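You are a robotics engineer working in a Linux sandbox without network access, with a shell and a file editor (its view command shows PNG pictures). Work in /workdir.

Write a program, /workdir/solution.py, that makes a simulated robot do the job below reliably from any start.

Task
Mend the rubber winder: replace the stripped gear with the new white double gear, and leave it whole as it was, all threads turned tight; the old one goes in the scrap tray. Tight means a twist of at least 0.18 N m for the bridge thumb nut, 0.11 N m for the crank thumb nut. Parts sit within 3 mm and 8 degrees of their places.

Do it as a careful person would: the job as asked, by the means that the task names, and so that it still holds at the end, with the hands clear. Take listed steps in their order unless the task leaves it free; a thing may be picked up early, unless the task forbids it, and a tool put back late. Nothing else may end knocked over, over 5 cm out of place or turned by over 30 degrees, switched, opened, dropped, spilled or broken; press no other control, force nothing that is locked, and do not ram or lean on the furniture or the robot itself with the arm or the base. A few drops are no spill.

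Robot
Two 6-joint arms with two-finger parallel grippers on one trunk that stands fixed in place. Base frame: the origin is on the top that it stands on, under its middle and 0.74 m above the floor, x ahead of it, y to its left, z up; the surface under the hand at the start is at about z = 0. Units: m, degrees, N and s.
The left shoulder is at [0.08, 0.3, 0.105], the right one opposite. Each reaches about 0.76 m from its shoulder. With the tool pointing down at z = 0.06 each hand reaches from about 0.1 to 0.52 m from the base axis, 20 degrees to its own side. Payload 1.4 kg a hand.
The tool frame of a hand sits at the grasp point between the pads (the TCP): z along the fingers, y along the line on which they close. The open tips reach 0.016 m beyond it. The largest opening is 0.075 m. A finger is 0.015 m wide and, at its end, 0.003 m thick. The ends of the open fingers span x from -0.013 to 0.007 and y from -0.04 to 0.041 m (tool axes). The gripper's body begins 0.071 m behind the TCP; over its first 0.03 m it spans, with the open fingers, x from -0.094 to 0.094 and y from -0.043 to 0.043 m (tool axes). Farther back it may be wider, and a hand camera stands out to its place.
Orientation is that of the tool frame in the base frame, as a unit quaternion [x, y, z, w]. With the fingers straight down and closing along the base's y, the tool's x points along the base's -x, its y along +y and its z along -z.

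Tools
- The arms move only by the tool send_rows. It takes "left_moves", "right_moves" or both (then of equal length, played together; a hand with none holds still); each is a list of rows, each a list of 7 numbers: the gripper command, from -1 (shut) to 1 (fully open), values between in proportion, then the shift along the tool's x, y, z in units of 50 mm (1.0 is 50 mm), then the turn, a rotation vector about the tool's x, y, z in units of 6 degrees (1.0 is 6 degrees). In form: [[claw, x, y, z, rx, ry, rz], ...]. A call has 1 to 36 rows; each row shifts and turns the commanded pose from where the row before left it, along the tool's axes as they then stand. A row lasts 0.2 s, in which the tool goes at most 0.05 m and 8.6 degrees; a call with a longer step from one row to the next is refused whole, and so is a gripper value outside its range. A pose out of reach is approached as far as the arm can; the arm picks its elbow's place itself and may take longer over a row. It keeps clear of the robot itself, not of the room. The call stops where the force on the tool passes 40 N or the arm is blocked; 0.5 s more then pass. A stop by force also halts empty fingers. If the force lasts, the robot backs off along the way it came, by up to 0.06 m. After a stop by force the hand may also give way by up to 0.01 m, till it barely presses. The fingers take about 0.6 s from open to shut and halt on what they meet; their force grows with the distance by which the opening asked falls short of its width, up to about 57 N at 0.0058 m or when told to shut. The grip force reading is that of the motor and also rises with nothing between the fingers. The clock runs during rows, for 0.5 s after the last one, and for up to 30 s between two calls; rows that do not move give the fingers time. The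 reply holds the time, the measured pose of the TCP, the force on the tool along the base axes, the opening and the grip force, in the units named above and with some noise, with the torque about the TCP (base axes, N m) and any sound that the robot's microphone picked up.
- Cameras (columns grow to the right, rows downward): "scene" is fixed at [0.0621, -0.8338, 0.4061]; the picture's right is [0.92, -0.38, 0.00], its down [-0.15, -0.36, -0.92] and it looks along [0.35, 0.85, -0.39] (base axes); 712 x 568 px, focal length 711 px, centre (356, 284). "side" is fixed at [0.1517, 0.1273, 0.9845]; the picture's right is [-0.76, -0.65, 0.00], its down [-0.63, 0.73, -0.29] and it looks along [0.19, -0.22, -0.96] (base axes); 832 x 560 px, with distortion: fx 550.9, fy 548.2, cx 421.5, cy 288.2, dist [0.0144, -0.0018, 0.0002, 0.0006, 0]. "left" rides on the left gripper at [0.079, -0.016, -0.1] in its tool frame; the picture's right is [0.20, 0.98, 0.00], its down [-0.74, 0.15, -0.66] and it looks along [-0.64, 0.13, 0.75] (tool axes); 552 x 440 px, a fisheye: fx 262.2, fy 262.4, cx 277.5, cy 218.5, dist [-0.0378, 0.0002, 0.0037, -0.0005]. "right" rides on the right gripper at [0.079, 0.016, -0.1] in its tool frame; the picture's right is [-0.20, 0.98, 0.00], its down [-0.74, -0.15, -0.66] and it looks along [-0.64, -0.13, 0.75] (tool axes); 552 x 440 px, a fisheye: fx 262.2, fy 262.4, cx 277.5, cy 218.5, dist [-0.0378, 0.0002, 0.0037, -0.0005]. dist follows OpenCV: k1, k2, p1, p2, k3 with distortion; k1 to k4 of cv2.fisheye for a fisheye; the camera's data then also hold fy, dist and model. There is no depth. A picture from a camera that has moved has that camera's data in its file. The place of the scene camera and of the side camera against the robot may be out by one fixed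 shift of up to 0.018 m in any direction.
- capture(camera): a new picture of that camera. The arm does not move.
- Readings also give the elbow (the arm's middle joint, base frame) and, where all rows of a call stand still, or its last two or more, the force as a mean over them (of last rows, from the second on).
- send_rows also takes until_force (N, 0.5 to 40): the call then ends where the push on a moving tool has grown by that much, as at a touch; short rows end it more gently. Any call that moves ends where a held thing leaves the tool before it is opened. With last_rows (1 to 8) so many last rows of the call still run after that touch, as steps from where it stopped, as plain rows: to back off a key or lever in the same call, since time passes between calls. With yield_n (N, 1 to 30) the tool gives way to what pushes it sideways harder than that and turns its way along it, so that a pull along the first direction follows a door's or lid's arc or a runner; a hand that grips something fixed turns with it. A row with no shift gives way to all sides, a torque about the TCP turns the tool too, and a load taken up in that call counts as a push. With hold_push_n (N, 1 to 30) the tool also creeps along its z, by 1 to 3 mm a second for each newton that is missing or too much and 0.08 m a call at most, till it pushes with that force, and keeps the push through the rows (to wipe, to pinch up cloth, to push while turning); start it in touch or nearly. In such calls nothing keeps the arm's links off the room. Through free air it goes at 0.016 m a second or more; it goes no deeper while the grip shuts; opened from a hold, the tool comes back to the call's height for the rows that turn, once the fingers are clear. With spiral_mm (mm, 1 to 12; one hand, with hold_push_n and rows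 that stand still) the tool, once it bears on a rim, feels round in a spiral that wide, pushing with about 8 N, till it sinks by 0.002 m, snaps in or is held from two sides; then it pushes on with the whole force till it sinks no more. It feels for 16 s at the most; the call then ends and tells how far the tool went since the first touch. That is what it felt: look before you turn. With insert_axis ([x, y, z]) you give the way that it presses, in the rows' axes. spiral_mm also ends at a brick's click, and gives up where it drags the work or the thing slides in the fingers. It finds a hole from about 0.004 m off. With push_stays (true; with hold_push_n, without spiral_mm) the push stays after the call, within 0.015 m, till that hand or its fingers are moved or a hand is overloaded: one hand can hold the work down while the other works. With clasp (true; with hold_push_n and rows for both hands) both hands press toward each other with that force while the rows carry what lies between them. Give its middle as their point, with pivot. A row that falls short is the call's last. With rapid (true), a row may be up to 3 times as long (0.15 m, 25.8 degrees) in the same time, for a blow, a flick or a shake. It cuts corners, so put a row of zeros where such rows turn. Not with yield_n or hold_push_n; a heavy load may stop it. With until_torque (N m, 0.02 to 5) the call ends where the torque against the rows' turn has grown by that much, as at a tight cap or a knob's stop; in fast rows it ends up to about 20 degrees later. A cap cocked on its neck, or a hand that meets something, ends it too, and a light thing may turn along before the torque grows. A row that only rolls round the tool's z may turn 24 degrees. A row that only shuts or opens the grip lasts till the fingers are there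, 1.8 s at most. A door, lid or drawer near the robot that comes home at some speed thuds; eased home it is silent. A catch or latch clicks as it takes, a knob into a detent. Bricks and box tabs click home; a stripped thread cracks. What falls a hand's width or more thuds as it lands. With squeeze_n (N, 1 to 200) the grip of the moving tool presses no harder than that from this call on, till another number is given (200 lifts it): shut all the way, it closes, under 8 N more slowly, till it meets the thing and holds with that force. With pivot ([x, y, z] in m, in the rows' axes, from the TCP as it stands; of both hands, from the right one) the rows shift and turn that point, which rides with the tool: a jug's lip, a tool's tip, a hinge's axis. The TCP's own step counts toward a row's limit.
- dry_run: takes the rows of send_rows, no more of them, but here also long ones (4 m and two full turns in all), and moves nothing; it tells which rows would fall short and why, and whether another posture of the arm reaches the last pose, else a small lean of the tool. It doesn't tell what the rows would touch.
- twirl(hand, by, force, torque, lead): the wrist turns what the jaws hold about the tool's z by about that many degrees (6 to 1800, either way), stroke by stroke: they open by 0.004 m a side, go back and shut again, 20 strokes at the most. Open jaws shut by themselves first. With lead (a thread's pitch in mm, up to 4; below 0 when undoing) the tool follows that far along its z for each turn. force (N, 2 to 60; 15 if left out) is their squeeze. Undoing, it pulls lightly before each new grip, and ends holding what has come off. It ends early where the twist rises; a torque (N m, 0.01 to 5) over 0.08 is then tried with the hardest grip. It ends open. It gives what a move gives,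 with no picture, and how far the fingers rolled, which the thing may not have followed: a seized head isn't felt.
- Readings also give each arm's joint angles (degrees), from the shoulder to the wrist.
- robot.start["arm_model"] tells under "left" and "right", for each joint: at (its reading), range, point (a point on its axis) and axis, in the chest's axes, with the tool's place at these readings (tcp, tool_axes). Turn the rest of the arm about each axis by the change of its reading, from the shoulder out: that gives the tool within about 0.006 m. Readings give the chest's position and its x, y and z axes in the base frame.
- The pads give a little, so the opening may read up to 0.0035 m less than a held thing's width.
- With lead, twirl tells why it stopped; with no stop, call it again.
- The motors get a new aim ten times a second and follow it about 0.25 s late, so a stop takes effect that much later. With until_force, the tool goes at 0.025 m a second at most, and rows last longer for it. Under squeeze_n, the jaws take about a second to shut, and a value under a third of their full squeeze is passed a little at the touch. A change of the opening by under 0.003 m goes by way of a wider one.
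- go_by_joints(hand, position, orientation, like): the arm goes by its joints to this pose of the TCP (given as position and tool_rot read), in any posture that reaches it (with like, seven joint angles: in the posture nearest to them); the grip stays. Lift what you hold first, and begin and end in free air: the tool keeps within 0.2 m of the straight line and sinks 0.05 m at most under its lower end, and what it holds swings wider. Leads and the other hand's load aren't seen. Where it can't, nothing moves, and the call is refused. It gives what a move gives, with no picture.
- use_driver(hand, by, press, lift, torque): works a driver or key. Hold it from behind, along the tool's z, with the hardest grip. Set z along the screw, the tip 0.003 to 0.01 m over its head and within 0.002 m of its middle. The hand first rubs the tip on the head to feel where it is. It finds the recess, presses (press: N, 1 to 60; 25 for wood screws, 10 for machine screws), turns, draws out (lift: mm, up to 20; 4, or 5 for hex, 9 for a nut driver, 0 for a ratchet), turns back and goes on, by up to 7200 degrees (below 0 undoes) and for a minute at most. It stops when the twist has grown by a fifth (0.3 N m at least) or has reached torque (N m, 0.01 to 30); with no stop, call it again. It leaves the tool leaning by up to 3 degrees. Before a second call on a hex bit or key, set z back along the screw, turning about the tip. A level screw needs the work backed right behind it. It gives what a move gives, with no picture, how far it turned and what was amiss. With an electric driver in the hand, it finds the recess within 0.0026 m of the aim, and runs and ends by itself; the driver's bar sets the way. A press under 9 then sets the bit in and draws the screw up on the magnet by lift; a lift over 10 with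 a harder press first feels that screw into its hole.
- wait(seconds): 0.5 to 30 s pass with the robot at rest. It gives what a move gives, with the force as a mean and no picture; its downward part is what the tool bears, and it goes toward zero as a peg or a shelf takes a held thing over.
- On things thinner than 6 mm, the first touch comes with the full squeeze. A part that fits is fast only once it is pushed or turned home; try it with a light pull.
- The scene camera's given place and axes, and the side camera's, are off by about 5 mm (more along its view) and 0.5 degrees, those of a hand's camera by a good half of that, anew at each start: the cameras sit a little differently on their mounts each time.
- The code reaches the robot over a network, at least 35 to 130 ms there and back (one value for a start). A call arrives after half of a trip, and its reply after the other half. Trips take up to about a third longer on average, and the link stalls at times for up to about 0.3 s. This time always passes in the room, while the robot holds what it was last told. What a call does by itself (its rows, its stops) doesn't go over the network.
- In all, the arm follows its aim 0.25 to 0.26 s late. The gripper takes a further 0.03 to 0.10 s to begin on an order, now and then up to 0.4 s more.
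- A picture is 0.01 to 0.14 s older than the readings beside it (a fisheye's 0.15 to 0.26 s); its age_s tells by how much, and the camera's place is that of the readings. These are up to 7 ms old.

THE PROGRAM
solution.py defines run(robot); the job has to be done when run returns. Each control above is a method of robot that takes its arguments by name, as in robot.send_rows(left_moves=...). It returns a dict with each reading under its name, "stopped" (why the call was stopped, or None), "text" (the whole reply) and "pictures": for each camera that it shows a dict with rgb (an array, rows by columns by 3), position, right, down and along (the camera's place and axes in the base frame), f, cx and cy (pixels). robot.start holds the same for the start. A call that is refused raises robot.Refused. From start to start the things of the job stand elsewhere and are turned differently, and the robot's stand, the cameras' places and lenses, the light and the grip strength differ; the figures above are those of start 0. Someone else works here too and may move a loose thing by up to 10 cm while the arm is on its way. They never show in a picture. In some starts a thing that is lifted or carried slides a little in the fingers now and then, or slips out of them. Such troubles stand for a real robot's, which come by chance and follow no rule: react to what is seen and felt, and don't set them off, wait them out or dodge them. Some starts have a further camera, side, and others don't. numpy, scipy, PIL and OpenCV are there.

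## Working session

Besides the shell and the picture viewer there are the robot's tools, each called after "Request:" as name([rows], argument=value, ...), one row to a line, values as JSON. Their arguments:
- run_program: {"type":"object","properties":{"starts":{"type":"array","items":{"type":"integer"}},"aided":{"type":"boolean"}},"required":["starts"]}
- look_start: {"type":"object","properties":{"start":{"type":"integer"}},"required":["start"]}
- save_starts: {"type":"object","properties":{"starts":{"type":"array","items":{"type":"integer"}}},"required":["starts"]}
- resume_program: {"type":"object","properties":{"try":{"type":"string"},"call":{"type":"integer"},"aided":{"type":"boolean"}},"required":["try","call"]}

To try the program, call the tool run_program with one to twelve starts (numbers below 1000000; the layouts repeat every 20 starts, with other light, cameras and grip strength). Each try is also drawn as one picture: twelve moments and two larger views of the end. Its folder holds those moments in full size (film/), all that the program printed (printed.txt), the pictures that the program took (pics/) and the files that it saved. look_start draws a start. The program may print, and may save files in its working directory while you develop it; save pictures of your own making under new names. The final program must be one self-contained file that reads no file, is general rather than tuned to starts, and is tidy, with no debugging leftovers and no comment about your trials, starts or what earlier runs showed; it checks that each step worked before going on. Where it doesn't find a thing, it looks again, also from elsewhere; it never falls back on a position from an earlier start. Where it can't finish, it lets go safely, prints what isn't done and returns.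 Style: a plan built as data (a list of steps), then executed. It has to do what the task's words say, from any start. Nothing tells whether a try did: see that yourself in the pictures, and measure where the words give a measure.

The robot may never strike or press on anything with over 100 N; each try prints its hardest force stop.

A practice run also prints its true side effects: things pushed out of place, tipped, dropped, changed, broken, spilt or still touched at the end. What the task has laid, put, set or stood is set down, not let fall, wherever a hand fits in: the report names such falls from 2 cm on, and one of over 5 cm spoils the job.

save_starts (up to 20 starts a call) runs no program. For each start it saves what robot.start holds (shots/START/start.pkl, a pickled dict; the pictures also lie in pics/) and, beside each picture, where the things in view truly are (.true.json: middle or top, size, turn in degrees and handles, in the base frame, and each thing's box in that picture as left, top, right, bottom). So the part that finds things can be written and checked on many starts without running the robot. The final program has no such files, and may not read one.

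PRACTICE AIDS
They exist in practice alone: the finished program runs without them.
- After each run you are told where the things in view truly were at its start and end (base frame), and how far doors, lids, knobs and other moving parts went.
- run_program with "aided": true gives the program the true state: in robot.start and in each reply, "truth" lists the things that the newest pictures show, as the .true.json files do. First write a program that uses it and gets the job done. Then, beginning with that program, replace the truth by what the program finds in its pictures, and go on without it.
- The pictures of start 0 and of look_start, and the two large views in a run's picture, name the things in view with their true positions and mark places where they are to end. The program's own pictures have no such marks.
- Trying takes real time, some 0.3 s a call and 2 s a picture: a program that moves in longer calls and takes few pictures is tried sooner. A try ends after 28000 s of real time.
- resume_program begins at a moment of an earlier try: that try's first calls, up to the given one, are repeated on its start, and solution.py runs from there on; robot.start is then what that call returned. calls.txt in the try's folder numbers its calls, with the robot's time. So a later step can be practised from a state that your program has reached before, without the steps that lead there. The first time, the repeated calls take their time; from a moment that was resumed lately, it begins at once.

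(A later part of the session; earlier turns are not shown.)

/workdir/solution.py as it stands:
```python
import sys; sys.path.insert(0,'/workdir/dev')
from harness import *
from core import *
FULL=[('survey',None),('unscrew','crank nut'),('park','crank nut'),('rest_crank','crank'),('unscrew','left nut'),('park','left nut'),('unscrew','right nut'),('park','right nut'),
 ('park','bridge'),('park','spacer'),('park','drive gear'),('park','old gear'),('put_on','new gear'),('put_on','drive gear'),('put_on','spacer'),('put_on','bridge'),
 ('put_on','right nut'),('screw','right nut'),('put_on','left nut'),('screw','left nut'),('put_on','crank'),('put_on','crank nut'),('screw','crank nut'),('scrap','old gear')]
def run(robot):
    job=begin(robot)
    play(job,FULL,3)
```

```bash
cd /workdir; wc -l src/*.py dev/*.py solution.py; cat src/a_base.py
```

```text
   139 src/a_base.py
   193 src/b_view.py
   248 src/c_shape.py
   234 src/d_hand.py
   483 src/e_job.py
    44 dev/data.py
    52 dev/edge.py
    57 dev/explore.py
    92 dev/harness.py
    40 dev/kin.py
    15 dev/lg.py
     7 dev/m1.py
    16 dev/m2.py
    18 dev/m3.py
     9 dev/mont.py
    32 dev/mot.py
    16 dev/orth.py
    11 dev/ov.py
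    19 dev/plot.py
     8 dev/show.py
    22 dev/slides.py
    15 dev/t1.py
    36 dev/t10.py
    16 dev/t11.py
     7 dev/t12.py
    17 dev/t13.py
     8 dev/t14.py
     6 dev/t15.py
     8 dev/t16.py
     9 dev/t17.py
    29 dev/t18.py
    16 dev/t19.py
    11 dev/t2.py
    17 dev/t20.py
    15 dev/t21.py
    11 dev/t22.py
    34 dev/t23.py
    20 dev/t24.py
    39 dev/t25.py
    24 dev/t3.py
    10 dev/t4.py
    10 dev/t5.py
    23 dev/t6.py
    23 dev/t7.py
    12 dev/t8.py
    11 dev/t9.py
    13 dev/tg.py
    31 dev/views1.py
    75 dev/vis.py
     9 solution.py
  2310 total
import cv2
import numpy as np
from scipy import ndimage
from scipy.spatial import ConvexHull
from scipy.spatial.transform import Rotation

# Lengths are in millimetres. Places are given in the winder's frame: its origin lies on the table
# under the middle of the winder, z points up and y runs along the winder toward the scrap tray.
MAT_Z = 9.0
GRID_STEP = 20.0
GRID_ORIGIN = np.array([9.8, -0.3])
MAT_POINTS = np.array([[x, y, MAT_Z] for x in range(-130, 211, 10) for y in range(-420, 421, 10)])
UP = np.array([0.0, 0.0, 1.0])
SWING, SHOULDER, ELBOW, PITCH, YAW, ROLL = range(6)


class Trouble(Exception):
    """A step did not work, and trying again did not help."""


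# ---------------------------------------------------------------- poses

def turn(vector):
    return Rotation.from_rotvec(vector).as_matrix()


def turn_vector(matrix):
    return Rotation.from_matrix(matrix).as_rotvec()


def frame(rotation, place):
    pose = np.eye(4)
    pose[:3, :3], pose[:3, 3] = rotation, place
    return pose


def inverse(pose):
    return frame(pose[:3, :3].T, -pose[:3, :3].T @ pose[:3, 3])


def apply(pose, points):
    return np.asarray(points, float) @ pose[:3, :3].T + pose[:3, 3]


def at(x, y, z, yaw=0.0):
    """An upright pose."""
    return frame(turn(UP * np.radians(yaw)), [x, y, z])


def raised(pose, height):
    return at(0, 0, height) @ pose


def nudge(step):
    """The pose for a shift and a rotation vector."""
    return frame(turn(step[3:]), step[:3])


def tool_at(x, y, z, yaw=0.0, lean=0.0):
    """A tool pose: the fingers point down and lean away from the camera by `lean`."""
    return at(x, y, z, yaw) @ frame(turn([0, np.radians(180 - lean), 0]), [0, 0, 0])


def yaw_of(pose):
    return np.degrees(np.arctan2(-pose[0, 1], pose[1, 1]))


def tilt_of(pose):
    return np.degrees(np.arccos(min(1.0, abs(pose[2, 2]))))


def wrap(angle, period=360.0):
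    return (angle + period / 2) % period - period / 2


def gap(a, b):
    """The shift and the rotation vector that lead from pose a to pose b."""
    return np.r_[b[:3, 3] - a[:3, 3], turn_vector(b[:3, :3] @ a[:3, :3].T)]


def moved(pose, step):
    return frame(turn(step[3:]) @ pose[:3, :3], pose[:3, 3] + step[:3])


def between(a, b, share):
    """A pose on the way from a to b that never turns through a yaw of 180 degrees."""
    yaws = yaw_of(a), yaw_of(b)
    first, last = (at(0, 0, 0, -yaw)[:3, :3] @ pose[:3, :3] for yaw, pose in zip(yaws, (a, b)))
    tilt = frame(turn(share * turn_vector(last @ first.T)) @ first, [0, 0, 0])
    return at(*a[:3, 3] + share * (b - a)[:3, 3], yaws[0] + share * (yaws[1] - yaws[0])) @ tilt


class Chain:
    """The kinematics of one arm, in the robot's base frame."""
    JOINTS = [0, 1, 3, 4, 5, 6]

    def __init__(self, start, side):
        model = start["arm_model"][side]
        chest = np.array(start["chest position"]) * 1e3
        self.home = np.radians(model["at"])[self.JOINTS]
        self.low, self.high = np.radians(model["range"])[self.JOINTS].T
        self.points = np.array(model["point"])[self.JOINTS] * 1e3 + chest
        axes = np.array(model["axis"])[self.JOINTS]
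        self.axes = axes / np.linalg.norm(axes, axis=1, keepdims=True)
        self.cross = np.array([np.cross(np.eye(3), axis) for axis in self.axes])
        self.tool = frame(Rotation.from_matrix(np.array(model["tool_axes"]).T).as_matrix(),
                          np.array(model["tcp"]) * 1e3 + chest)

    def forward(self, joints):
        """The tool's pose, and how it changes with each joint."""
        rotation, place, axes, points = np.eye(3), np.zeros(3), [], []
        for axis, cross, point, angle in zip(self.axes, self.cross, self.points, joints - self.home):
            axes.append(rotation @ axis)
            points.append(rotation @ point + place)
            rotation = rotation @ (np.eye(3) + np.sin(angle) * cross + (1 - np.cos(angle)) * cross @ cross)
            place = points[-1] - rotation @ point
        pose = frame(rotation, place) @ self.tool
        return pose, np.vstack([np.cross(axes, pose[:3, 3] - points).T, np.transpose(axes)])

    def solve(self, goal, joints, pitch_limit=np.inf):
        """The joint angles for a tool pose, nearest to the given ones. Where the wrist would bend
        beyond `pitch_limit`, the tool leans instead; other limits are not heeded."""
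        scale = np.array([1, 1, 1, 200, 200, 200.0])
        for _ in range(80):
            pose, slope = self.forward(joints)
            miss, slope = gap(pose, goal) * scale, slope * scale[:, None]
            step = np.linalg.solve(slope.T @ slope + np.eye(6), slope.T @ miss)
            room = pitch_limit - joints[PITCH]
            if step[PITCH] > room:
                miss = miss - slope[:, PITCH] * room
                slope[:3, PITCH] = 0
                step = np.linalg.solve(slope.T @ slope + np.eye(6), slope.T @ miss)
                step[PITCH] = room
            if np.abs(step).max() < 2e-5:
                return joints
            joints = joints + step * min(1.0, 0.3 / np.abs(step).max())
        raise Trouble("a place is out of reach")
```

```bash
cd /workdir; cat src/b_view.py
```

```text
# ---------------------------------------------------------------- pictures

class View:
    """One picture of a hand camera. `pose` is the camera's pose in the winder's frame."""

    def __init__(self, picture):
        self.rgb = picture["rgb"].astype(np.float32)
        self.focal = np.array([picture["f"], picture.get("fy", picture["f"])])
        self.centre = np.array([picture["cx"], picture["cy"]]) - 0.5
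        self.bend = np.r_[np.array(picture["dist"])[::-1], 1.0]
        axes = np.array([picture["right"], picture["down"], picture["along"]]).T
        self.reported = frame(Rotation.from_matrix(axes).as_matrix(), np.array(picture["position"]) * 1e3)
        self.pose = self.reported
        tone = np.sqrt(self.rgb / 255 + 0.02)
        self.slopes = [ndimage.gaussian_filter(tone, (0.9, 0.9, 0), order=order) for order in ((0, 1, 0), (1, 0, 0))]

    def project(self, points, pose=None):
        pose = self.pose if pose is None else pose
        local = (np.asarray(points, float) - pose[:3, 3]) @ pose[:3, :3]
        radius = np.hypot(local[..., 0], local[..., 1]) + 1e-9
        angle = np.arctan2(radius, local[..., 2])
        bent = angle * np.polyval(self.bend, angle ** 2)
        return local[..., :2] * (bent / radius)[..., None] * self.focal + self.centre

    def rays(self, pixels):
        """Directions in the camera's axes."""
        plane = (pixels - self.centre) / self.focal
        bent = np.linalg.norm(plane, axis=-1, keepdims=True) + 1e-9
        angle = bent
        for _ in range(6):
            angle = bent / np.polyval(self.bend, angle ** 2)
        return np.concatenate([plane * np.sin(angle) / bent, np.cos(angle)], -1)

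    def inside(self, pixels):
        rows, columns = self.rgb.shape[:2]
        in_frame = (pixels > 3).all(-1) & (pixels < [columns - 4, rows - 4]).all(-1)
        return in_frame & (np.linalg.norm(pixels - self.centre, axis=-1) < 0.49 * columns)

    @staticmethod
    def sample(image, pixels):
        flat = pixels.reshape(-1, pixels.shape[-2], 2).astype(np.float32)
        return cv2.remap(image, flat, None, cv2.INTER_LINEAR).reshape(pixels.shape[:-1] + image.shape[2:])

    def colours(self, pixels):
        return self.sample(self.rgb, pixels)

    @property
    def grey(self):
        """The mat's colour under the camera."""
        pixels = self.project(MAT_POINTS[np.linalg.norm(MAT_POINTS[:, :2] - self.pose[:2, 3], axis=1) < 260])
        colours = self.colours(pixels[self.inside(pixels)])
        return np.median(colours[np.ptp(colours, axis=1) < 0.25 * colours.max(1)], axis=0)

    def normals(self, points, tangents, pose=None):
        """The pixels of edge points, and the directions across the edges there."""
        pixels = self.project(points, pose)
        along = self.project(points + 0.1 * tangents, pose) - pixels
        along /= np.linalg.norm(along, axis=-1, keepdims=True) + 1e-12
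        return pixels, np.stack([along[..., 1], -along[..., 0]], -1)

    def edge_strength(self, pixels, normals, sign=0):
        """How much the picture changes across the normals; with a sign, only to lighter or to darker."""
        dx, dy = (self.sample(slope, pixels) for slope in self.slopes)
        nx, ny = normals[..., :1].astype(np.float32), normals[..., 1:].astype(np.float32)
        across, along = dx * nx + dy * ny, np.linalg.norm(dx * ny - dy * nx, axis=-1)
        across = sign * across.sum(-1) / np.sqrt(3) if sign else np.linalg.norm(across, axis=-1)
        return np.maximum(across - 0.7 * along, 0)

    def nearest_edges(self, pixels, normals, reach, sign=0):
        """For each pixel, the way along its normal to the likeliest edge, and a weight from 0 to 1."""
        steps = np.arange(-reach - 0.5, reach + 0.51, 0.5)
        line = self.edge_strength(pixels[:, None] + steps[:, None] * normals[:, None], normals[:, None], sign)
        before, here, after = line[:, :-2], line[:, 1:-1], line[:, 2:]
        ways = steps[1:-1] + 0.25 * (before - after) / np.minimum(before - 2 * here + after, -1e-9)
        weights = np.where((here >= before) & (here > after), here / (here + 0.02), 0)
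        pick = np.arange(len(pixels)), (weights * np.exp(-0.5 * (steps[1:-1] / reach) ** 2)).argmax(1)
        return np.where(weights[pick] > 0, ways[pick], 0), weights[pick]

    def mat_lines(self):
        """Pixels on thin light lines over grey ground, with the lines' directions and weights."""
        tone = np.log(self.rgb.mean(2) + 10)
        dx, dy, dxx, dxy, dyy = (ndimage.gaussian_filter(tone, 1.0, order=order)
                                 for order in ((0, 1), (1, 0), (0, 2), (1, 1), (2, 0)))
        spread = np.hypot((dxx - dyy) / 2, dxy)
        across, along = (dxx + dyy) / 2 - spread, (dxx + dyy) / 2 + spread
        angle = 0.5 * np.arctan2(2 * dxy, dxx - dyy) + np.pi / 2
        normal = np.stack([np.cos(angle), np.sin(angle)], -1)
        offset = normal * (-(dx * normal[..., 0] + dy * normal[..., 1]) / np.minimum(across, -1e-6))[..., None]
        soft, soft_tone = cv2.GaussianBlur(self.rgb, (0, 0), 1.5), ndimage.gaussian_filter(tone, 1.5)
        grey = ndimage.maximum_filter(np.ptp(soft, axis=2) / (soft.max(2) + 5), 5) < 0.3
        even = ndimage.maximum_filter(soft_tone, 7) - ndimage.minimum_filter(soft_tone, 7) < 0.22
        line = (np.abs(offset) < 0.55).all(-1) & (across < -0.005) & (np.abs(along) < -0.5 * across)
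        found = ndimage.binary_erosion(np.ones_like(line), iterations=3) & line & grey & even & (soft.max(2) > 35)
        pixels = np.argwhere(found)[:, ::-1] + offset[found]
        return pixels, normal[found][:, ::-1] * [-1, 1], np.minimum(-across[found] / 0.03, 1)

    def fit_to_mat(self, guess, anchor):
        """The camera's pose from the mat's grid, or None. The grid repeats, so the square is chosen
        in which `anchor`, a point in the camera's axes, comes nearest to where `guess` has it."""
        pixels, tangents, weights = self.mat_lines()
        rotation, place = guess[:3, :3], guess[:3, 3].copy()
        rays = self.rays(pixels)
        planes = np.cross(rays, self.rays(pixels + tangents))
        planes /= np.linalg.norm(planes, axis=1, keepdims=True)
        weights = weights * (rays @ rotation[2] < -0.35)
        if np.count_nonzero(weights) < 200:
            return None
        for slack in np.radians([8, 8, 5, 4, 3, 3, 2, 2, 2]):
            turned = planes @ rotation.T
            runs = (np.abs(turned[:, 1]) < np.abs(turned[:, 0])).astype(int)
            miss = turned[np.arange(len(runs)), runs]
            slope = np.cross(turned, np.eye(3)[runs])
            rotation = turn(-solve_weighted(slope, miss, weights / (1 + (miss / slack) ** 2) ** 2)) @ rotation
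        keep = (weights > 0) & (np.abs(miss) < np.radians(12)) & (rays @ rotation[2] < -0.35)
        rays, weights, runs = rays[keep], weights[keep], runs[keep]
        fits = [self.settle_on_grid(rays, weights, runs, start, place) for start in (rotation, guess[:3, :3])]
        pose, share, count = max(fits, key=lambda fit: fit[1])
        if share < 0.55 or count < 40:
            return None
        off = apply(pose, anchor) - apply(guess, anchor)
        pose[:2, 3] -= np.round(off[:2] / GRID_STEP) * GRID_STEP
        return pose

    def settle_on_grid(self, rays, weights, runs, rotation, place):
        """Puts rays onto the grid's lines, which run along the axes `runs`. Gives the camera's pose,
        the share of the rays that fit, and their number in the poorer of the two directions."""
        each, cuts = np.arange(len(rays)), 1 - runs
        sight = rays @ rotation.T
        heights = np.maximum(place[2] - MAT_Z + np.arange(-30, 30.1, 0.5), 40)
        waves = np.exp(2j * np.pi / GRID_STEP * np.outer(heights, sight[each, cuts] / -sight[:, 2]))
        sums = waves @ (np.eye(2)[cuts] * (weights * sight[:, 2] ** 4)[:, None])
        best = np.abs(sums).sum(1).argmax()
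        place = np.r_[GRID_ORIGIN - np.angle(sums[best]) / (2 * np.pi) * GRID_STEP, heights[best] + MAT_Z]
        run_axis, cut_axis = np.eye(3)[runs], np.eye(3)[cuts]
        for slack in (4, 3, 2, 1.5, 1, 0.8, 0.6, 0.5, 0.5, 0.5):
            sight = rays @ rotation.T
            hits = place + sight * ((MAT_Z - place[2]) / sight[:, 2:])
            on_line = hits - cut_axis * wrap(hits[each, cuts] - GRID_ORIGIN[cuts], GRID_STEP)[:, None]
            plane = np.cross(run_axis, on_line - place)
            distance = np.linalg.norm(plane, axis=1)
            scale = self.focal[0] / distance
            miss = (plane * sight).sum(1) * scale
            slope = np.hstack([np.cross(run_axis, sight), np.cross(sight, plane)]) * scale[:, None]
            near = weights * (distance < 320)
            trust = near * np.minimum(1, (200 / distance) ** 2) / (1 + (miss / slack) ** 2) ** 2
            step = -solve_weighted(slope, miss, trust)
            place, rotation = place + step[:3], turn(step[3:]) @ rotation
        fitting = near * (np.abs(miss) < 0.7)
        count = min(np.count_nonzero(fitting[runs == axis]) for axis in (0, 1))
        return frame(rotation, place), fitting.sum() / (near.sum() + 1e-9), count


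def solve_weighted(slope, miss, weights):
    weighted = slope.T * weights
    return np.linalg.solve(weighted @ slope + 1e-6 * np.eye(slope.shape[1]), weighted @ miss)


def trace(corners, step=0.7):
    """Points along a chain of straight lines, and the lines' directions there."""
    points, tangents = [], []
    for a, b in zip(corners[:-1], corners[1:]):
        length = np.linalg.norm(b - a)
        count = max(1, round(length / step))
        points.append(a + np.outer((np.arange(count) + 0.5) / count, b - a))
        tangents.append(np.tile((b - a) / length, (count, 1)))
    return np.vstack(points), np.vstack(tangents)


# The outline of a finger as its camera sees it, in tool axes, with y counted from the finger's pad.
FINGER_OUTLINE = np.array([[6.0, 14.2, -27.9], [5.9, 7.6, -11.9], [6.0, 2.6, 15.3], [5.7, 0, 15.0],
                           [-5.1, 0, 14.4], [-19.1, 0.2, -0.4], [-31.6, 1.0, -15.5]])
TIP = 15.3


def fit_mount(view, mount, opening):
    """Corrects where the camera sits on the tool, from the open fingers' outlines against the mat."""
    finger = FINGER_OUTLINE + [0, opening / 2, 0]
    points, tangents = (np.vstack(both) for both in zip(trace(finger), trace(finger[::-1] * [1, -1, 1])))
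    steps = np.arange(-7, 7.1, 0.7)
    shifts = np.stack(np.meshgrid(steps, steps, steps[2:-2:2]), -1).reshape(-1, 3) @ mount[:3, :3].T
    normals = view.normals(points, tangents, mount)[1]
    strength = view.edge_strength(view.project(points[::2] - shifts[:, None], mount), normals[::2], -1)
    mount = at(*shifts[(strength / (strength + 0.02)).mean(1).argmax()]) @ mount
    for reach in (2.5, 2, 1.5, 1.5, 1.5):
        pixels, normals = view.normals(points, tangents, mount)
        miss, weights = view.nearest_edges(pixels, normals, reach, -1)
        slope = np.stack([((view.project(points - 0.1 * axis, mount) - pixels) * normals).sum(1) / 0.1
                          for axis in np.eye(3)], 1)
        weights = weights / (1 + (miss / (0.4 * reach)) ** 2)
        mount = at(*solve_weighted(slope, miss, weights)) @ mount
    return mount, weights.mean()
```

```bash
cd /workdir; cat src/c_shape.py
```

```text
# ---------------------------------------------------------------- shapes

def circle(radius, x=0.0, y=0.0):
    angles = np.linspace(0, 2 * np.pi, 16 if radius < 6 else 32, endpoint=False)
    return np.c_[np.cos(angles), np.sin(angles)] * radius + [x, y]


def box(half_x, half_y, y=0.0, corner=0.0):
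    angles = np.radians(np.add.outer([0, 90, 180, 270], [0, 30, 60, 90] if corner else [45])).ravel()
    sides = np.repeat([[1, 1], [-1, 1], [-1, -1], [1, -1]], len(angles) // 4, axis=0)
    return sides * [half_x - corner, half_y - corner] + np.c_[np.cos(angles), np.sin(angles)] * corner + [0, y]


def teeth(count, first=0.0):
    """The outline of a gear of module 2, with a tooth at the angle `first`."""
    tooth = np.array([[-2.4, -1.65], [-0.3, -1.35], [1.6, -0.55], [1.6, 0.55], [-0.3, 1.35], [-2.4, 1.65]])
    angles = np.radians(first + 360 * np.arange(count) / count)
    corners = np.outer(np.exp(1j * angles), (tooth + [count, 0]) @ [1, 1j]).ravel()
    return np.c_[corners.real, corners.imag]


def lightening_holes():
    return [circle(4.4, 17.4 * np.cos(angle), 17.4 * np.sin(angle)) for angle in np.radians(np.arange(30, 360, 60))]


class Prism:
    """An upright piece of a part: an outline between two heights, with holes in its top."""

    def __init__(self, outline, low, high, *holes):
        hull = ConvexHull(outline)
        self.outline, self.holes, self.corners = outline, holes, outline[hull.vertices]
        self.low, self.high = low, high
        sides = np.insert(hull.equations, 2, 0, axis=1)
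        sides[:, 3] += 1.5 * (len(self.corners) < len(outline))
        self.faces = np.vstack([sides, [0, 0, 1, -high], [0, 0, -1, low]])
        self.top = [self.ring(line, high) for line in (outline, *holes)]
        self.foot = self.ring(self.corners, low)

    @staticmethod
    def ring(line, height):
        return trace(np.insert(np.vstack([line, line[:1]]), 2, height, axis=1), 1.0)

    def edges(self, eye):
        """The edges that face an eye above the piece, as points and directions."""
        def facing(points, tangents):
            return tangents[:, 1] * (eye[0] - points[:, 0]) > tangents[:, 0] * (eye[1] - points[:, 1])

        front = facing(*self.foot)
        sides = facing(self.corners, np.roll(self.corners, -1, 0) - self.corners)
        uprights = [trace(np.array([[*corner, self.low], [*corner, self.high]]), 1.0)
                    for corner in self.corners[sides != np.roll(sides, 1)]]
        return self.top + uprights + [(self.foot[0][front], self.foot[1][front])]


def span(points, ways, faces, margin):
    """Where lines enter and leave a convex body that is given by its faces and grown by `margin`."""
    rate = ways @ faces[:, :3].T
    crossing = (margin - points @ faces[:, :3].T - faces[:, 3]) / np.where(np.abs(rate) < 1e-9, 1e-9, rate)
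    return np.where(rate <= -1e-9, crossing, -np.inf).max(-1), np.where(rate > -1e-9, crossing, np.inf).min(-1)


def hidden(points, eye, faces, margin):
    enters, leaves = span(points, eye - points, faces, margin)
    return np.maximum(enters, 0) < np.minimum(leaves, 1)


def headroom(points, bodies, margin):
    """How far the bodies may sink before they come within `margin` of one of the points."""
    spans = [span(points, UP, faces, margin) for faces in bodies]
    return min(enters[enters < leaves].min(initial=np.inf) for enters, leaves in spans)


def placed(faces, pose):
    normals = faces[:, :3] @ pose[:3, :3].T
    return np.c_[normals, faces[:, 3] - normals @ pose[:3, 3]]


FINGER = np.unique(ConvexHull([[6, 0, TIP], [6, 2.6, TIP], [-5.1, 0, TIP], [-5.1, 2.6, TIP], [6, 7.6, -12], [6, 28, -60],
                               [6, 0, -60], [-70, 0, -60], [-70, 28, -60]]).equations.round(6), axis=0)
PALM = [Prism(box(46, 70), -110, -68).faces, Prism(box(30, 14, 16) + [64, 0], -130, -88).faces]


def fingers(tool, opening):
    return [placed(FINGER * [1, side, 1, 1], tool @ at(0, side * opening / 2, 0)) for side in (1, -1)]


def gripper(tool, opening):
    return fingers(tool, opening) + [placed(faces * [1, side, 1, 1], tool) for faces in PALM for side in (1, -1)]


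def freedom(spreads, about=np.eye(4)):
    """Shifts (mm) and turns (degrees) of the given sizes, along and about the axes of a pose."""
    axes, point = about[:3, :3].T, about[:3, 3]
    ways = np.block([[axes, np.zeros((3, 3))], [np.radians(np.cross(point, axes)), np.radians(axes)]])
    return (ways * np.array(spreads)[:, None])[np.array(spreads) > 0]


def variants(pose, ways, *ranges):
    """The poses that all combinations of the amounts in `ranges` along the `ways` lead to."""
    steps = np.stack(np.meshgrid(*ranges, indexing="ij"), -1).reshape(-1, len(ranges)) @ ways
    poses = np.tile(np.eye(4), (len(steps), 1, 1))
    poses[:, :3, :3], poses[:, :3, 3] = turn(steps[:, 3:]), steps[:, :3]
    return pose @ poses


def around(reach, step):
    return np.arange(-round(reach / step), round(reach / step) + 1) * step


class Shape:
    """What a part looks like; its first piece is the main one. The origin is the middle of the underside."""

    def __init__(self, colour, *pieces):
        self.colour, self.pieces = colour, pieces
        self.radius = max(np.linalg.norm(piece.outline, axis=1).max() for piece in pieces)
        self.height = max(piece.high for piece in pieces)
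        self.summit = np.vstack([piece.top[0][0][::4] for piece in pieces])

    def bodies(self, pose):
        return [placed(piece.faces, pose) for piece in self.pieces]

    def edges(self, view, pose, bodies):
        """The edges that show in a picture, past the part itself and the other bodies."""
        local = inverse(pose)
        eye = apply(local, view.pose[:3, 3])
        points, tangents = [], []
        for piece in self.pieces:
            places, ways = (np.vstack(each) for each in zip(*piece.edges(eye)))
            keep = np.ones(len(places), bool)
            for other in self.pieces:
                if other is not piece:
                    keep &= ~hidden(places, eye, other.faces, -0.2)
            points.append(places[keep])
            tangents.append(ways[keep])
        points, tangents = np.vstack(points), np.vstack(tangents)
        keep = view.inside(view.project(apply(pose, points)))
        for faces in bodies:
            faces = placed(faces, local)
            if hidden(np.array([[0, 0, self.height / 2]]), eye, faces, self.radius + self.height / 2)[0]:
                keep &= ~hidden(points, eye, faces, 0.6)
        return points[keep], tangents[keep]

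    def search(self, view, poses, bodies):
        """The one of these poses, all near the middle one, whose edges show best."""
        points, tangents = self.edges(view, poses[len(poses) // 2], bodies)
        if len(points) < 20:
            return poses[len(poses) // 2]
        some = np.random.default_rng(0).permutation(len(points))[:160]
        turns = np.swapaxes(poses[:, :3, :3], 1, 2)
        strength = view.edge_strength(*view.normals(points[some] @ turns + poses[:, None, :3, 3], tangents[some] @ turns))
        return poses[(strength / (strength + 0.015)).mean(1).argmax()]

    def refine(self, view, pose, ways, bodies):
        """Fits the pose to the picture's edges. `ways` are the shifts and turns, in the part's axes,
        that are to be expected. Also gives the share of the edges that show."""
        first, amounts = pose, np.zeros(len(ways))
        for step, reach in enumerate((2.5, 2, 1.5, 1.5, 1.2, 1.2)):
            if step % 3 == 0:
                points, tangents = self.edges(view, pose, bodies)
            if len(points) < 20:
                return first, 0.0
            pixels, normals = view.normals(apply(pose, points), tangents @ pose[:3, :3].T)
            miss, weights = view.nearest_edges(pixels, normals, reach)
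            slope = np.stack([((view.project(apply(pose @ nudge(0.01 * way), points)) - pixels) * normals).sum(1)
                              for way in ways], 1) / 0.01
            trust = weights / (1 + (miss / (0.4 * reach)) ** 2) * 80 / len(points)
            amounts += solve_weighted(np.vstack([slope, np.eye(len(ways))]), np.r_[miss, -amounts],
                                      np.r_[trust, np.ones(len(ways))])
            pose = first @ nudge(amounts @ ways)
        return pose, float((np.minimum(1, 4 * weights) * (np.abs(miss) < 0.7)).mean())

    def coloured(self, view, pose, bodies):
        """The share of the main piece's top that shows the part's colour."""
        rim = self.pieces[0].top[0][0][::3]
        points = apply(pose, (rim - rim.mean(0)) * 0.78 + rim.mean(0))
        pixels = view.project(points)
        keep = view.inside(pixels)
        for faces in bodies:
            keep &= ~hidden(points, view.pose[:3, 3], faces, 0.6)
        return float(self.colour(view.colours(pixels[keep]) / view.grey).mean()) if keep.mean() > 0.25 else None

    def candidates(self, view, bodies):
        """Poses on the mat at which the picture shows a patch of the part's colour and outline."""
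        piece, cell = self.pieces[0], 2.0
        xs, ys = (np.arange(low, high, cell) for low, high in ((-150, 220), (-440, 440)))
        points = np.stack(np.meshgrid(xs, ys, MAT_Z + (piece.low + piece.high) / 2), -1)[:, :, 0]
        pixels = view.project(points)
        seen = view.inside(pixels) & (np.linalg.norm(points - view.pose[:3, 3], axis=-1) < 380)
        for faces in bodies:
            seen[seen] = ~hidden(points[seen], view.pose[:3, 3], faces, 1.0)
        colours = view.colours(pixels) / view.grey
        likeness = self.colour(colours) * seen
        if self.colour is STEEL:
            light = np.log(colours[..., 1] + 0.05)
            likeness = likeness * np.minimum(1, 5 * np.abs(light - ndimage.median_filter(light, 15)))
        size = int(self.radius / cell) + 6
        found = []
        for yaw in range(0, 360, 6) if np.ptp(np.linalg.norm(piece.corners, axis=1)) > 3 else [0]:
            patch = np.zeros((2 * size + 1, 2 * size + 1), np.float32)
            cv2.fillPoly(patch, [np.round(piece.corners @ at(0, 0, 0, yaw)[:2, :2].T / cell + size).astype(np.int32)], 1)
            border = cv2.dilate(patch, np.ones((9, 9))) - cv2.dilate(patch, np.ones((3, 3)))
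            match = cv2.filter2D(likeness.astype(np.float32), -1, patch / patch.sum() - border / border.sum())
            for row, column in np.argwhere((match > 0.3) & (match == ndimage.maximum_filter(match, 9))):
                found.append((match[row, column], xs[column], ys[row], yaw))
        return [at(x, y, MAT_Z, yaw) for _, x, y, yaw in sorted(found, reverse=True)[:5]]


# Colours are judged as multiples of the mat's grey.

def hue(red_low, red_high, blue_low, blue_high, light_low=0.0, light_high=99.0):
    def test(rgb):
        red, green, blue = np.moveaxis(rgb, -1, 0) + 0.02
        return ((red > red_low * green) & (red < red_high * green) & (blue > blue_low * green)
                & (blue < blue_high * green) & (green > light_low) & (green < light_high))
    return test


WHITE, BLACK = hue(0.8, 1.25, 0.75, 1.25, 1.2), hue(0.6, 1.6, 0.6, 1.5, 0, 0.72)
STEEL, RED = hue(0.7, 2.5, 0.6, 1.4), hue(1.3, 9, 0.7, 1.5)
BRASS, TAN = hue(1.05, 1.9, 0, 0.7, 0.25), hue(1.08, 1.6, 0.35, 0.82, 0.4)


def double_gear(colour):
    return Shape(colour, Prism(teeth(30, 6), 0, 8, *lightening_holes()), Prism(teeth(10), 8, 20, circle(3.3)))


def thumb_nut(colour, radius):
    return Shape(colour, Prism(circle(radius), 5.5, 14, circle(3.3)), Prism(circle(6.5), 0, 5.5))


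SPACER = Shape(STEEL, Prism(circle(6.6), 0, 8.6, circle(3.1)))
DRIVE_GEAR = Shape(BLACK, Prism(teeth(30, 6), 11.5, 17.5, *lightening_holes()), Prism(circle(6), 0, 11.5),
                   Prism(circle(8.5), 17.5, 28.5), Prism(circle(6.5), 28.5, 35.5), Prism(box(5, 5), 35.5, 58, circle(3.3)))
BRIDGE = Shape(RED, Prism(box(18, 90, 0, 8), 0, 5, circle(7.3, 0, -29), *(circle(3.4, 0, y) for y in (77, 51, 11, -77))))
CRANK = Shape(STEEL, Prism(np.vstack([circle(9.7)[16:], [9.7, 0], circle(6.6, 0, 50.5)[:17]]), 19, 25.1, box(5.4, 5.4)),
              Prism(circle(10), 0, 24.6), Prism(circle(7.6, 0, 50.5), 31.3, 48.5), Prism(circle(5.9, 0, 50.5), 48.5, 50.5))
TRAY = Shape(BRASS, Prism(box(50, 65, 0, 6), 4, 25, box(45, 60, 0, 3)))

# What stays where it is: the winder's plate, deck, posts, axles and pinion, and the pegs and blocks on the mat.
FIXTURES = Shape(RED, Prism(box(31, 92), 48, 53), Prism(box(50, 95), 9, 17),
                 *(Prism(circle(radius, 0, y), 53, top) for y, radius, top in (
                     (76, 6, 83.5), (76, 3, 105), (-78, 6, 83.5), (-78, 3, 105), (50, 11, 61), (50, 7, 83),
                     (50, 3, 91), (10, 3, 91), (-30, 3, 132))),
                 *(Prism(circle(4, x, y), 9, 21) for x, y in ((-30, 170), (-40, -190), (90, 170), (90, 240), (90, 290))),
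                 *(Prism(box(half, 4, y) + [x, 0], 9, top) for x, y, half, top in (
                     (-30, 218.5, 10, 27), (160, 60, 14, 20), (160, -60, 14, 20))))
```

```bash
cd /workdir; cat src/d_hand.py
```

```text
# ---------------------------------------------------------------- hands

class Hand:
    """One arm with its camera. The readings are some degrees off, so the hand learns from each
    picture of the mat where it truly is; and its joints drag, so each is led ahead of its goal."""
    RUN_UP = np.radians([1.2, 1.5, 1.5, 1.6, 1.6, 1.6])
    SLUGGISH = np.array([0, 0, 0, 0.45, 0.45, 0.45])

    def __init__(self, robot, side):
        self.robot, self.side = robot, side
        self.chain = Chain(robot.start, side)
        self.take(robot.start)
        self.aim = self.reported
        self.claw = 1.0
        self.mount = inverse(self.reported) @ View(robot.start["pictures"][side]).reported
        self.base = np.eye(4)
        self.offsets = np.zeros(6)
        self.fixes = []
        self.drag = np.radians([0.25, 0.95, 0.7, 0.55, 0.6, 0.6])
        self.sag = np.zeros(6)
        self.load, self.grasp = None, np.eye(4)

    def take(self, reply):
        def reading(name):
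            return np.array(reply[f"{self.side}_{name}"])

        self.reply = reply
        self.reported = frame(Rotation.from_quat(reading("tool_rot")).as_matrix(), reading("position") * 1e3)
        self.joints = self.chain.solve(self.reported, np.radians(reading("joint angles"))[Chain.JOINTS])
        self.opening = float(reading("opening")) * 1e3
        self.twist = float(reading("wrist_torque") @ self.reported[:3, 2])

    def pose_at(self, joints):
        return self.base @ self.chain.forward(joints + self.offsets)[0]

    @property
    def pose(self):
        return self.pose_at(self.joints)

    def bearing(self, place):
        """The yaw at which the camera is on the shoulder's side, and the distance from the shoulder."""
        x, y = place[:2] - apply(self.base, self.chain.points[SWING])[:2]
        return np.degrees(np.arctan2(y, x)), np.hypot(x, y)

    def bodies(self, tool, opening=None):
        """The gripper and what it holds, as convex bodies."""
        held = self.load.shape.bodies(tool @ self.grasp) if self.load else []
        return held + gripper(tool, opening or max(self.opening, 37.5 * (self.claw + 1)))

    def resting_joints(self, tool):
        """Joint angles from which those for a pose are easily found."""
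        bearing = self.bearing(tool[:3, 3])[0]
        return np.radians([bearing, 20, 90, 70, 90, wrap(bearing - yaw_of(tool))])

    def joints_for(self, goal, near):
        """The readings at which the tool is at `goal`, leaning outward if the wrist bends no farther."""
        limit = self.chain.high[PITCH] - np.radians(1.8) + self.offsets[PITCH]
        near = self.chain.solve(inverse(self.base) @ goal, near + self.offsets, limit) - self.offsets
        margin = np.radians(1.0)
        if (near < self.chain.low + margin).any() or (near > self.chain.high - margin).any():
            raise Trouble("a place is out of reach")
        return near

    def line(self, start, goal, step=30.0):
        """Joint angles, row by row, along a straight line from the angles `start` to a pose."""
        first = self.pose_at(start)
        way = gap(first, goal)
        count = int(np.ceil(max(np.linalg.norm(way[:3]) / step, np.degrees(np.linalg.norm(way[3:])) / 7, 1)))
        path = [start]
        for k in range(1, count + 1):
            path.append(self.joints_for(moved(first, way * k / count), path[-1]))
        return path[1:]

    def rows_to(self, aims, rapid=False):
        rows, longest = [], np.array([48, np.radians(8.4)]) * (3 if rapid else 1)
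        for aim in aims:
            way = gap(self.aim, aim)
            count = max(1, int(np.ceil((np.linalg.norm(way.reshape(2, 3), axis=1) / longest).max())))
            for _ in range(count):
                step = np.r_[way[:3] @ self.aim[:3, :3] / 50, np.degrees(way[3:] @ self.aim[:3, :3]) / 6] / count
                rows.append([self.claw, *step])
                self.aim = moved(self.aim, way / count)
        return rows

    def rows_along(self, path, rapid=False):
        """Rows that follow joint angles, each joint led by its drag and the wrist by its sluggishness."""
        aims, trailing = [], self.joints
        self.sense = np.zeros(6)
        for joints, coming in zip(path, path[1:] + path[-1:]):
            joints = joints + self.SLUGGISH * (coming - joints)
            under_way = np.abs(joints - trailing) > np.radians(0.08)
            self.sense = np.where(under_way, np.sign(joints - trailing), self.sense)
            trailing = np.where(under_way, joints, trailing)
            aims.append(self.chain.forward(joints + self.sag + self.sense * self.drag)[0])
        return self.rows_to(aims + aims[-1:], rapid)

    def jaw_rows(self, opening):
        self.claw = float(np.clip(opening / 37.5 - 1, -1, 1))
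        return [[self.claw, 0, 0, 0, 0, 0, 0]]

    def send(self, rows, **options):
        rows = [[float(number) for number in row] for row in rows]
        for first in range(0, len(rows), 36):
            self.take(self.robot.send_rows(**{f"{self.side}_moves": rows[first:first + 36]}, **options))
            self.note("send")
            if self.reply["stopped"]:
                self.aim = self.reported
            if self.load and self.opening < self.load.width - 6:
                part, self.load = self.load, None
                part.pose, part.lost = self.pose @ self.grasp, True
                raise Trouble(f"the {part.name} has slipped out")
            if self.reply["stopped"]:
                raise Trouble(f"the {self.side} arm was stopped: {self.reply['stopped']}")

    def drive(self, path, learn=False):
        """Follows joint angles; in free air, what the joints fall short by is kept for the next time."""
        self.send(self.rows_along(path))
        self.note("drive", path=path, learn=learn, sense=self.sense, sag=self.sag.copy())
        if learn:
            short = np.clip(path[-1] - self.joints, -0.015, 0.015) * (self.sense != 0)
            self.sag = np.clip(self.sag + 0.35 * short, -0.025, 0.025)

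    def go(self, *goals, step=30.0):
        path = [self.joints]
        for goal in goals:
            path += self.line(path[-1], goal, step)
        self.drive(path[1:])

    def run_up(self, joints, which):
        """A short run that ends at `joints`: a joint that sticks cannot make a tiny step."""
        return [joints - self.RUN_UP * which * share for share in (1, 1, 0.7, 0.4, 0.17, 0)]

    def lifted(self, joints, height):
        """The joint angles with the shoulder alone turned to lift the tool by `height`."""
        rate = self.chain.forward(joints + self.offsets)[1][2, SHOULDER]
        return joints + np.eye(6)[SHOULDER] * height / rate

    def hover(self, goal, height, *via):
        """Goes by the poses `via` to where lowering the shoulder by `height` leads to `goal`."""
        path = [self.joints]
        for pose in via:
            path += self.line(path[-1], pose)
        last = self.run_up(self.lifted(self.joints_for(goal, path[-1]), height), 1)
        self.drive(path[1:] + self.line(path[-1], self.pose_at(last[0])) + last[1:], learn=True)

    def solve_partly(self, goal, point, joints, free):
        """Turns only the joints `free` to bring a point in tool axes to its place at `goal`: with the
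        shoulder alone to its height; with the wrist too, to the place itself and to the goal's heading."""
        wanted = [2] if len(free) == 1 else [0, 1, 2, 5]
        goal, joints = inverse(self.base) @ goal @ at(*point), joints.copy()
        for _ in range(4):
            pose, slope = self.chain.forward(joints + self.offsets)
            slope[:3] += np.cross(slope[3:].T, pose[:3, :3] @ point).T
            joints[free] += np.linalg.solve(slope[np.ix_(wanted, free)], gap(pose @ at(*point), goal)[wanted])
        return joints

    def line_up(self, goal, point, height, slack, heading_slack=1.5):
        """Brings the hand to where the shoulder alone lowers `point` (in tool axes) to its place at
        `goal`. True if it was there already, within `slack` each way and `heading_slack`."""
        for attempt in range(5):
            end = self.joints_for(goal, self.joints)
            off = np.abs(self.lifted(end, height) - self.joints) > np.radians([0.6, 0.7, 1.0, 99, 99, 99])
            end[:3] = np.where(off, end, self.joints)[:3]
            end = self.solve_partly(goal, point, end, [SHOULDER, PITCH, YAW, ROLL])
            if end[PITCH] > self.chain.high[PITCH] - np.radians(0.8):
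                end, off[:3] = self.joints_for(goal, self.joints), True
            end = self.lifted(end, height)
            allowed = [slack / 240, slack / 190, min(np.radians(heading_slack), slack / 60)]
            off[3:] = np.abs(end - self.joints)[3:] > allowed
            self.note("miss", miss=gap(self.pose_at(self.solve_partly(goal, point, self.joints, [1])) @ at(*point), goal @ at(*point)), off=off)
            if not off.any():
                return attempt == 0
            self.drive(self.run_up(np.where(off, end, self.joints), off), learn=True)
        return False

    def lower(self, goal, point, beyond=0.0):
        """Lowers the shoulder alone, so that friction keeps the other joints lined up."""
        end = self.solve_partly(raised(goal, -beyond), point, self.joints, [SHOULDER])
        count = int(np.clip(np.degrees(np.abs(end - self.joints).max()) / 0.5, 3, 10))
        self.drive([self.joints + (end - self.joints) * k / count for k in range(1, count + 1)], learn=not beyond)

    def grip(self, opening=None, squeeze=None):
        """Eases the arm where it stands and sets the jaws; with no opening, they shut."""
        rows = self.rows_along([self.joints])[:-1] + self.jaw_rows(opening or 0.0) * 2
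        self.send(rows, **({"squeeze_n": squeeze} if squeeze else {}))

    def swing_rows(self, place, start, end, speed=80.0):
        """Rows that turn the upright tool about its z, from one yaw to another, as it moves to `place`."""
        first, count = self.pose[:3, 3], int(np.ceil(abs(end - start) / (0.2 * speed))) + 1
        shares = np.arange(1, count + 1) / count
        path = [self.joints]
        for share in shares - np.sin(2 * np.pi * shares) / (4 * np.pi):
            goal = tool_at(*first + (place - first) * min(1.0, 3 * share), start + (end - start) * share)
            path.append(self.joints_for(goal, path[-1]))
        return self.rows_along(path[1:], rapid=True)

    def picture(self):
        view = View(self.robot.capture(camera=self.side)["pictures"][self.side])
        view.pose = self.pose @ self.mount
        return view

    def look(self):
        """Takes a picture and learns from the mat in it where the hand is."""
        view = self.picture()
        pose = view.fit_to_mat(view.pose, inverse(self.mount)[:3, 3])
        self.note("look", view=view, fit=pose)
        view.placed = pose is not None
        if view.placed:
            view.pose = pose
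            self.fixes.append((self.joints, pose))
            self.calibrate()
        return view

    def calibrate(self):
        """Fits the arm's base and joint offsets to all pictures, then the offsets to the newest."""
        tools = [(joints, pose @ inverse(self.mount)) for joints, pose in self.fixes[-60:]]
        scale = np.array([1, 1, 1, 200, 200, 200.0])
        for _ in range(2):
            slopes, misses = [], []
            for joints, tool in tools:
                pose, slope = self.chain.forward(joints + self.offsets)
                slopes.append(np.hstack([np.eye(6)[:, :3], slope]) * scale[:, None])
                misses.append(gap(pose, inverse(self.base) @ tool) * scale)
            slopes.append(np.eye(9)[3:] * 30)
            misses.append(-self.offsets * 30)
            step = np.linalg.lstsq(np.vstack(slopes), np.concatenate(misses), rcond=None)[0]
            self.base, self.offsets = self.base @ at(*step[:3]), self.offsets + step[3:]
        joints, tool = tools[-1]
        self.offsets = self.chain.solve(inverse(self.base) @ tool, joints + self.offsets) - joints

    def note(self, *args, **data):
        pass
```

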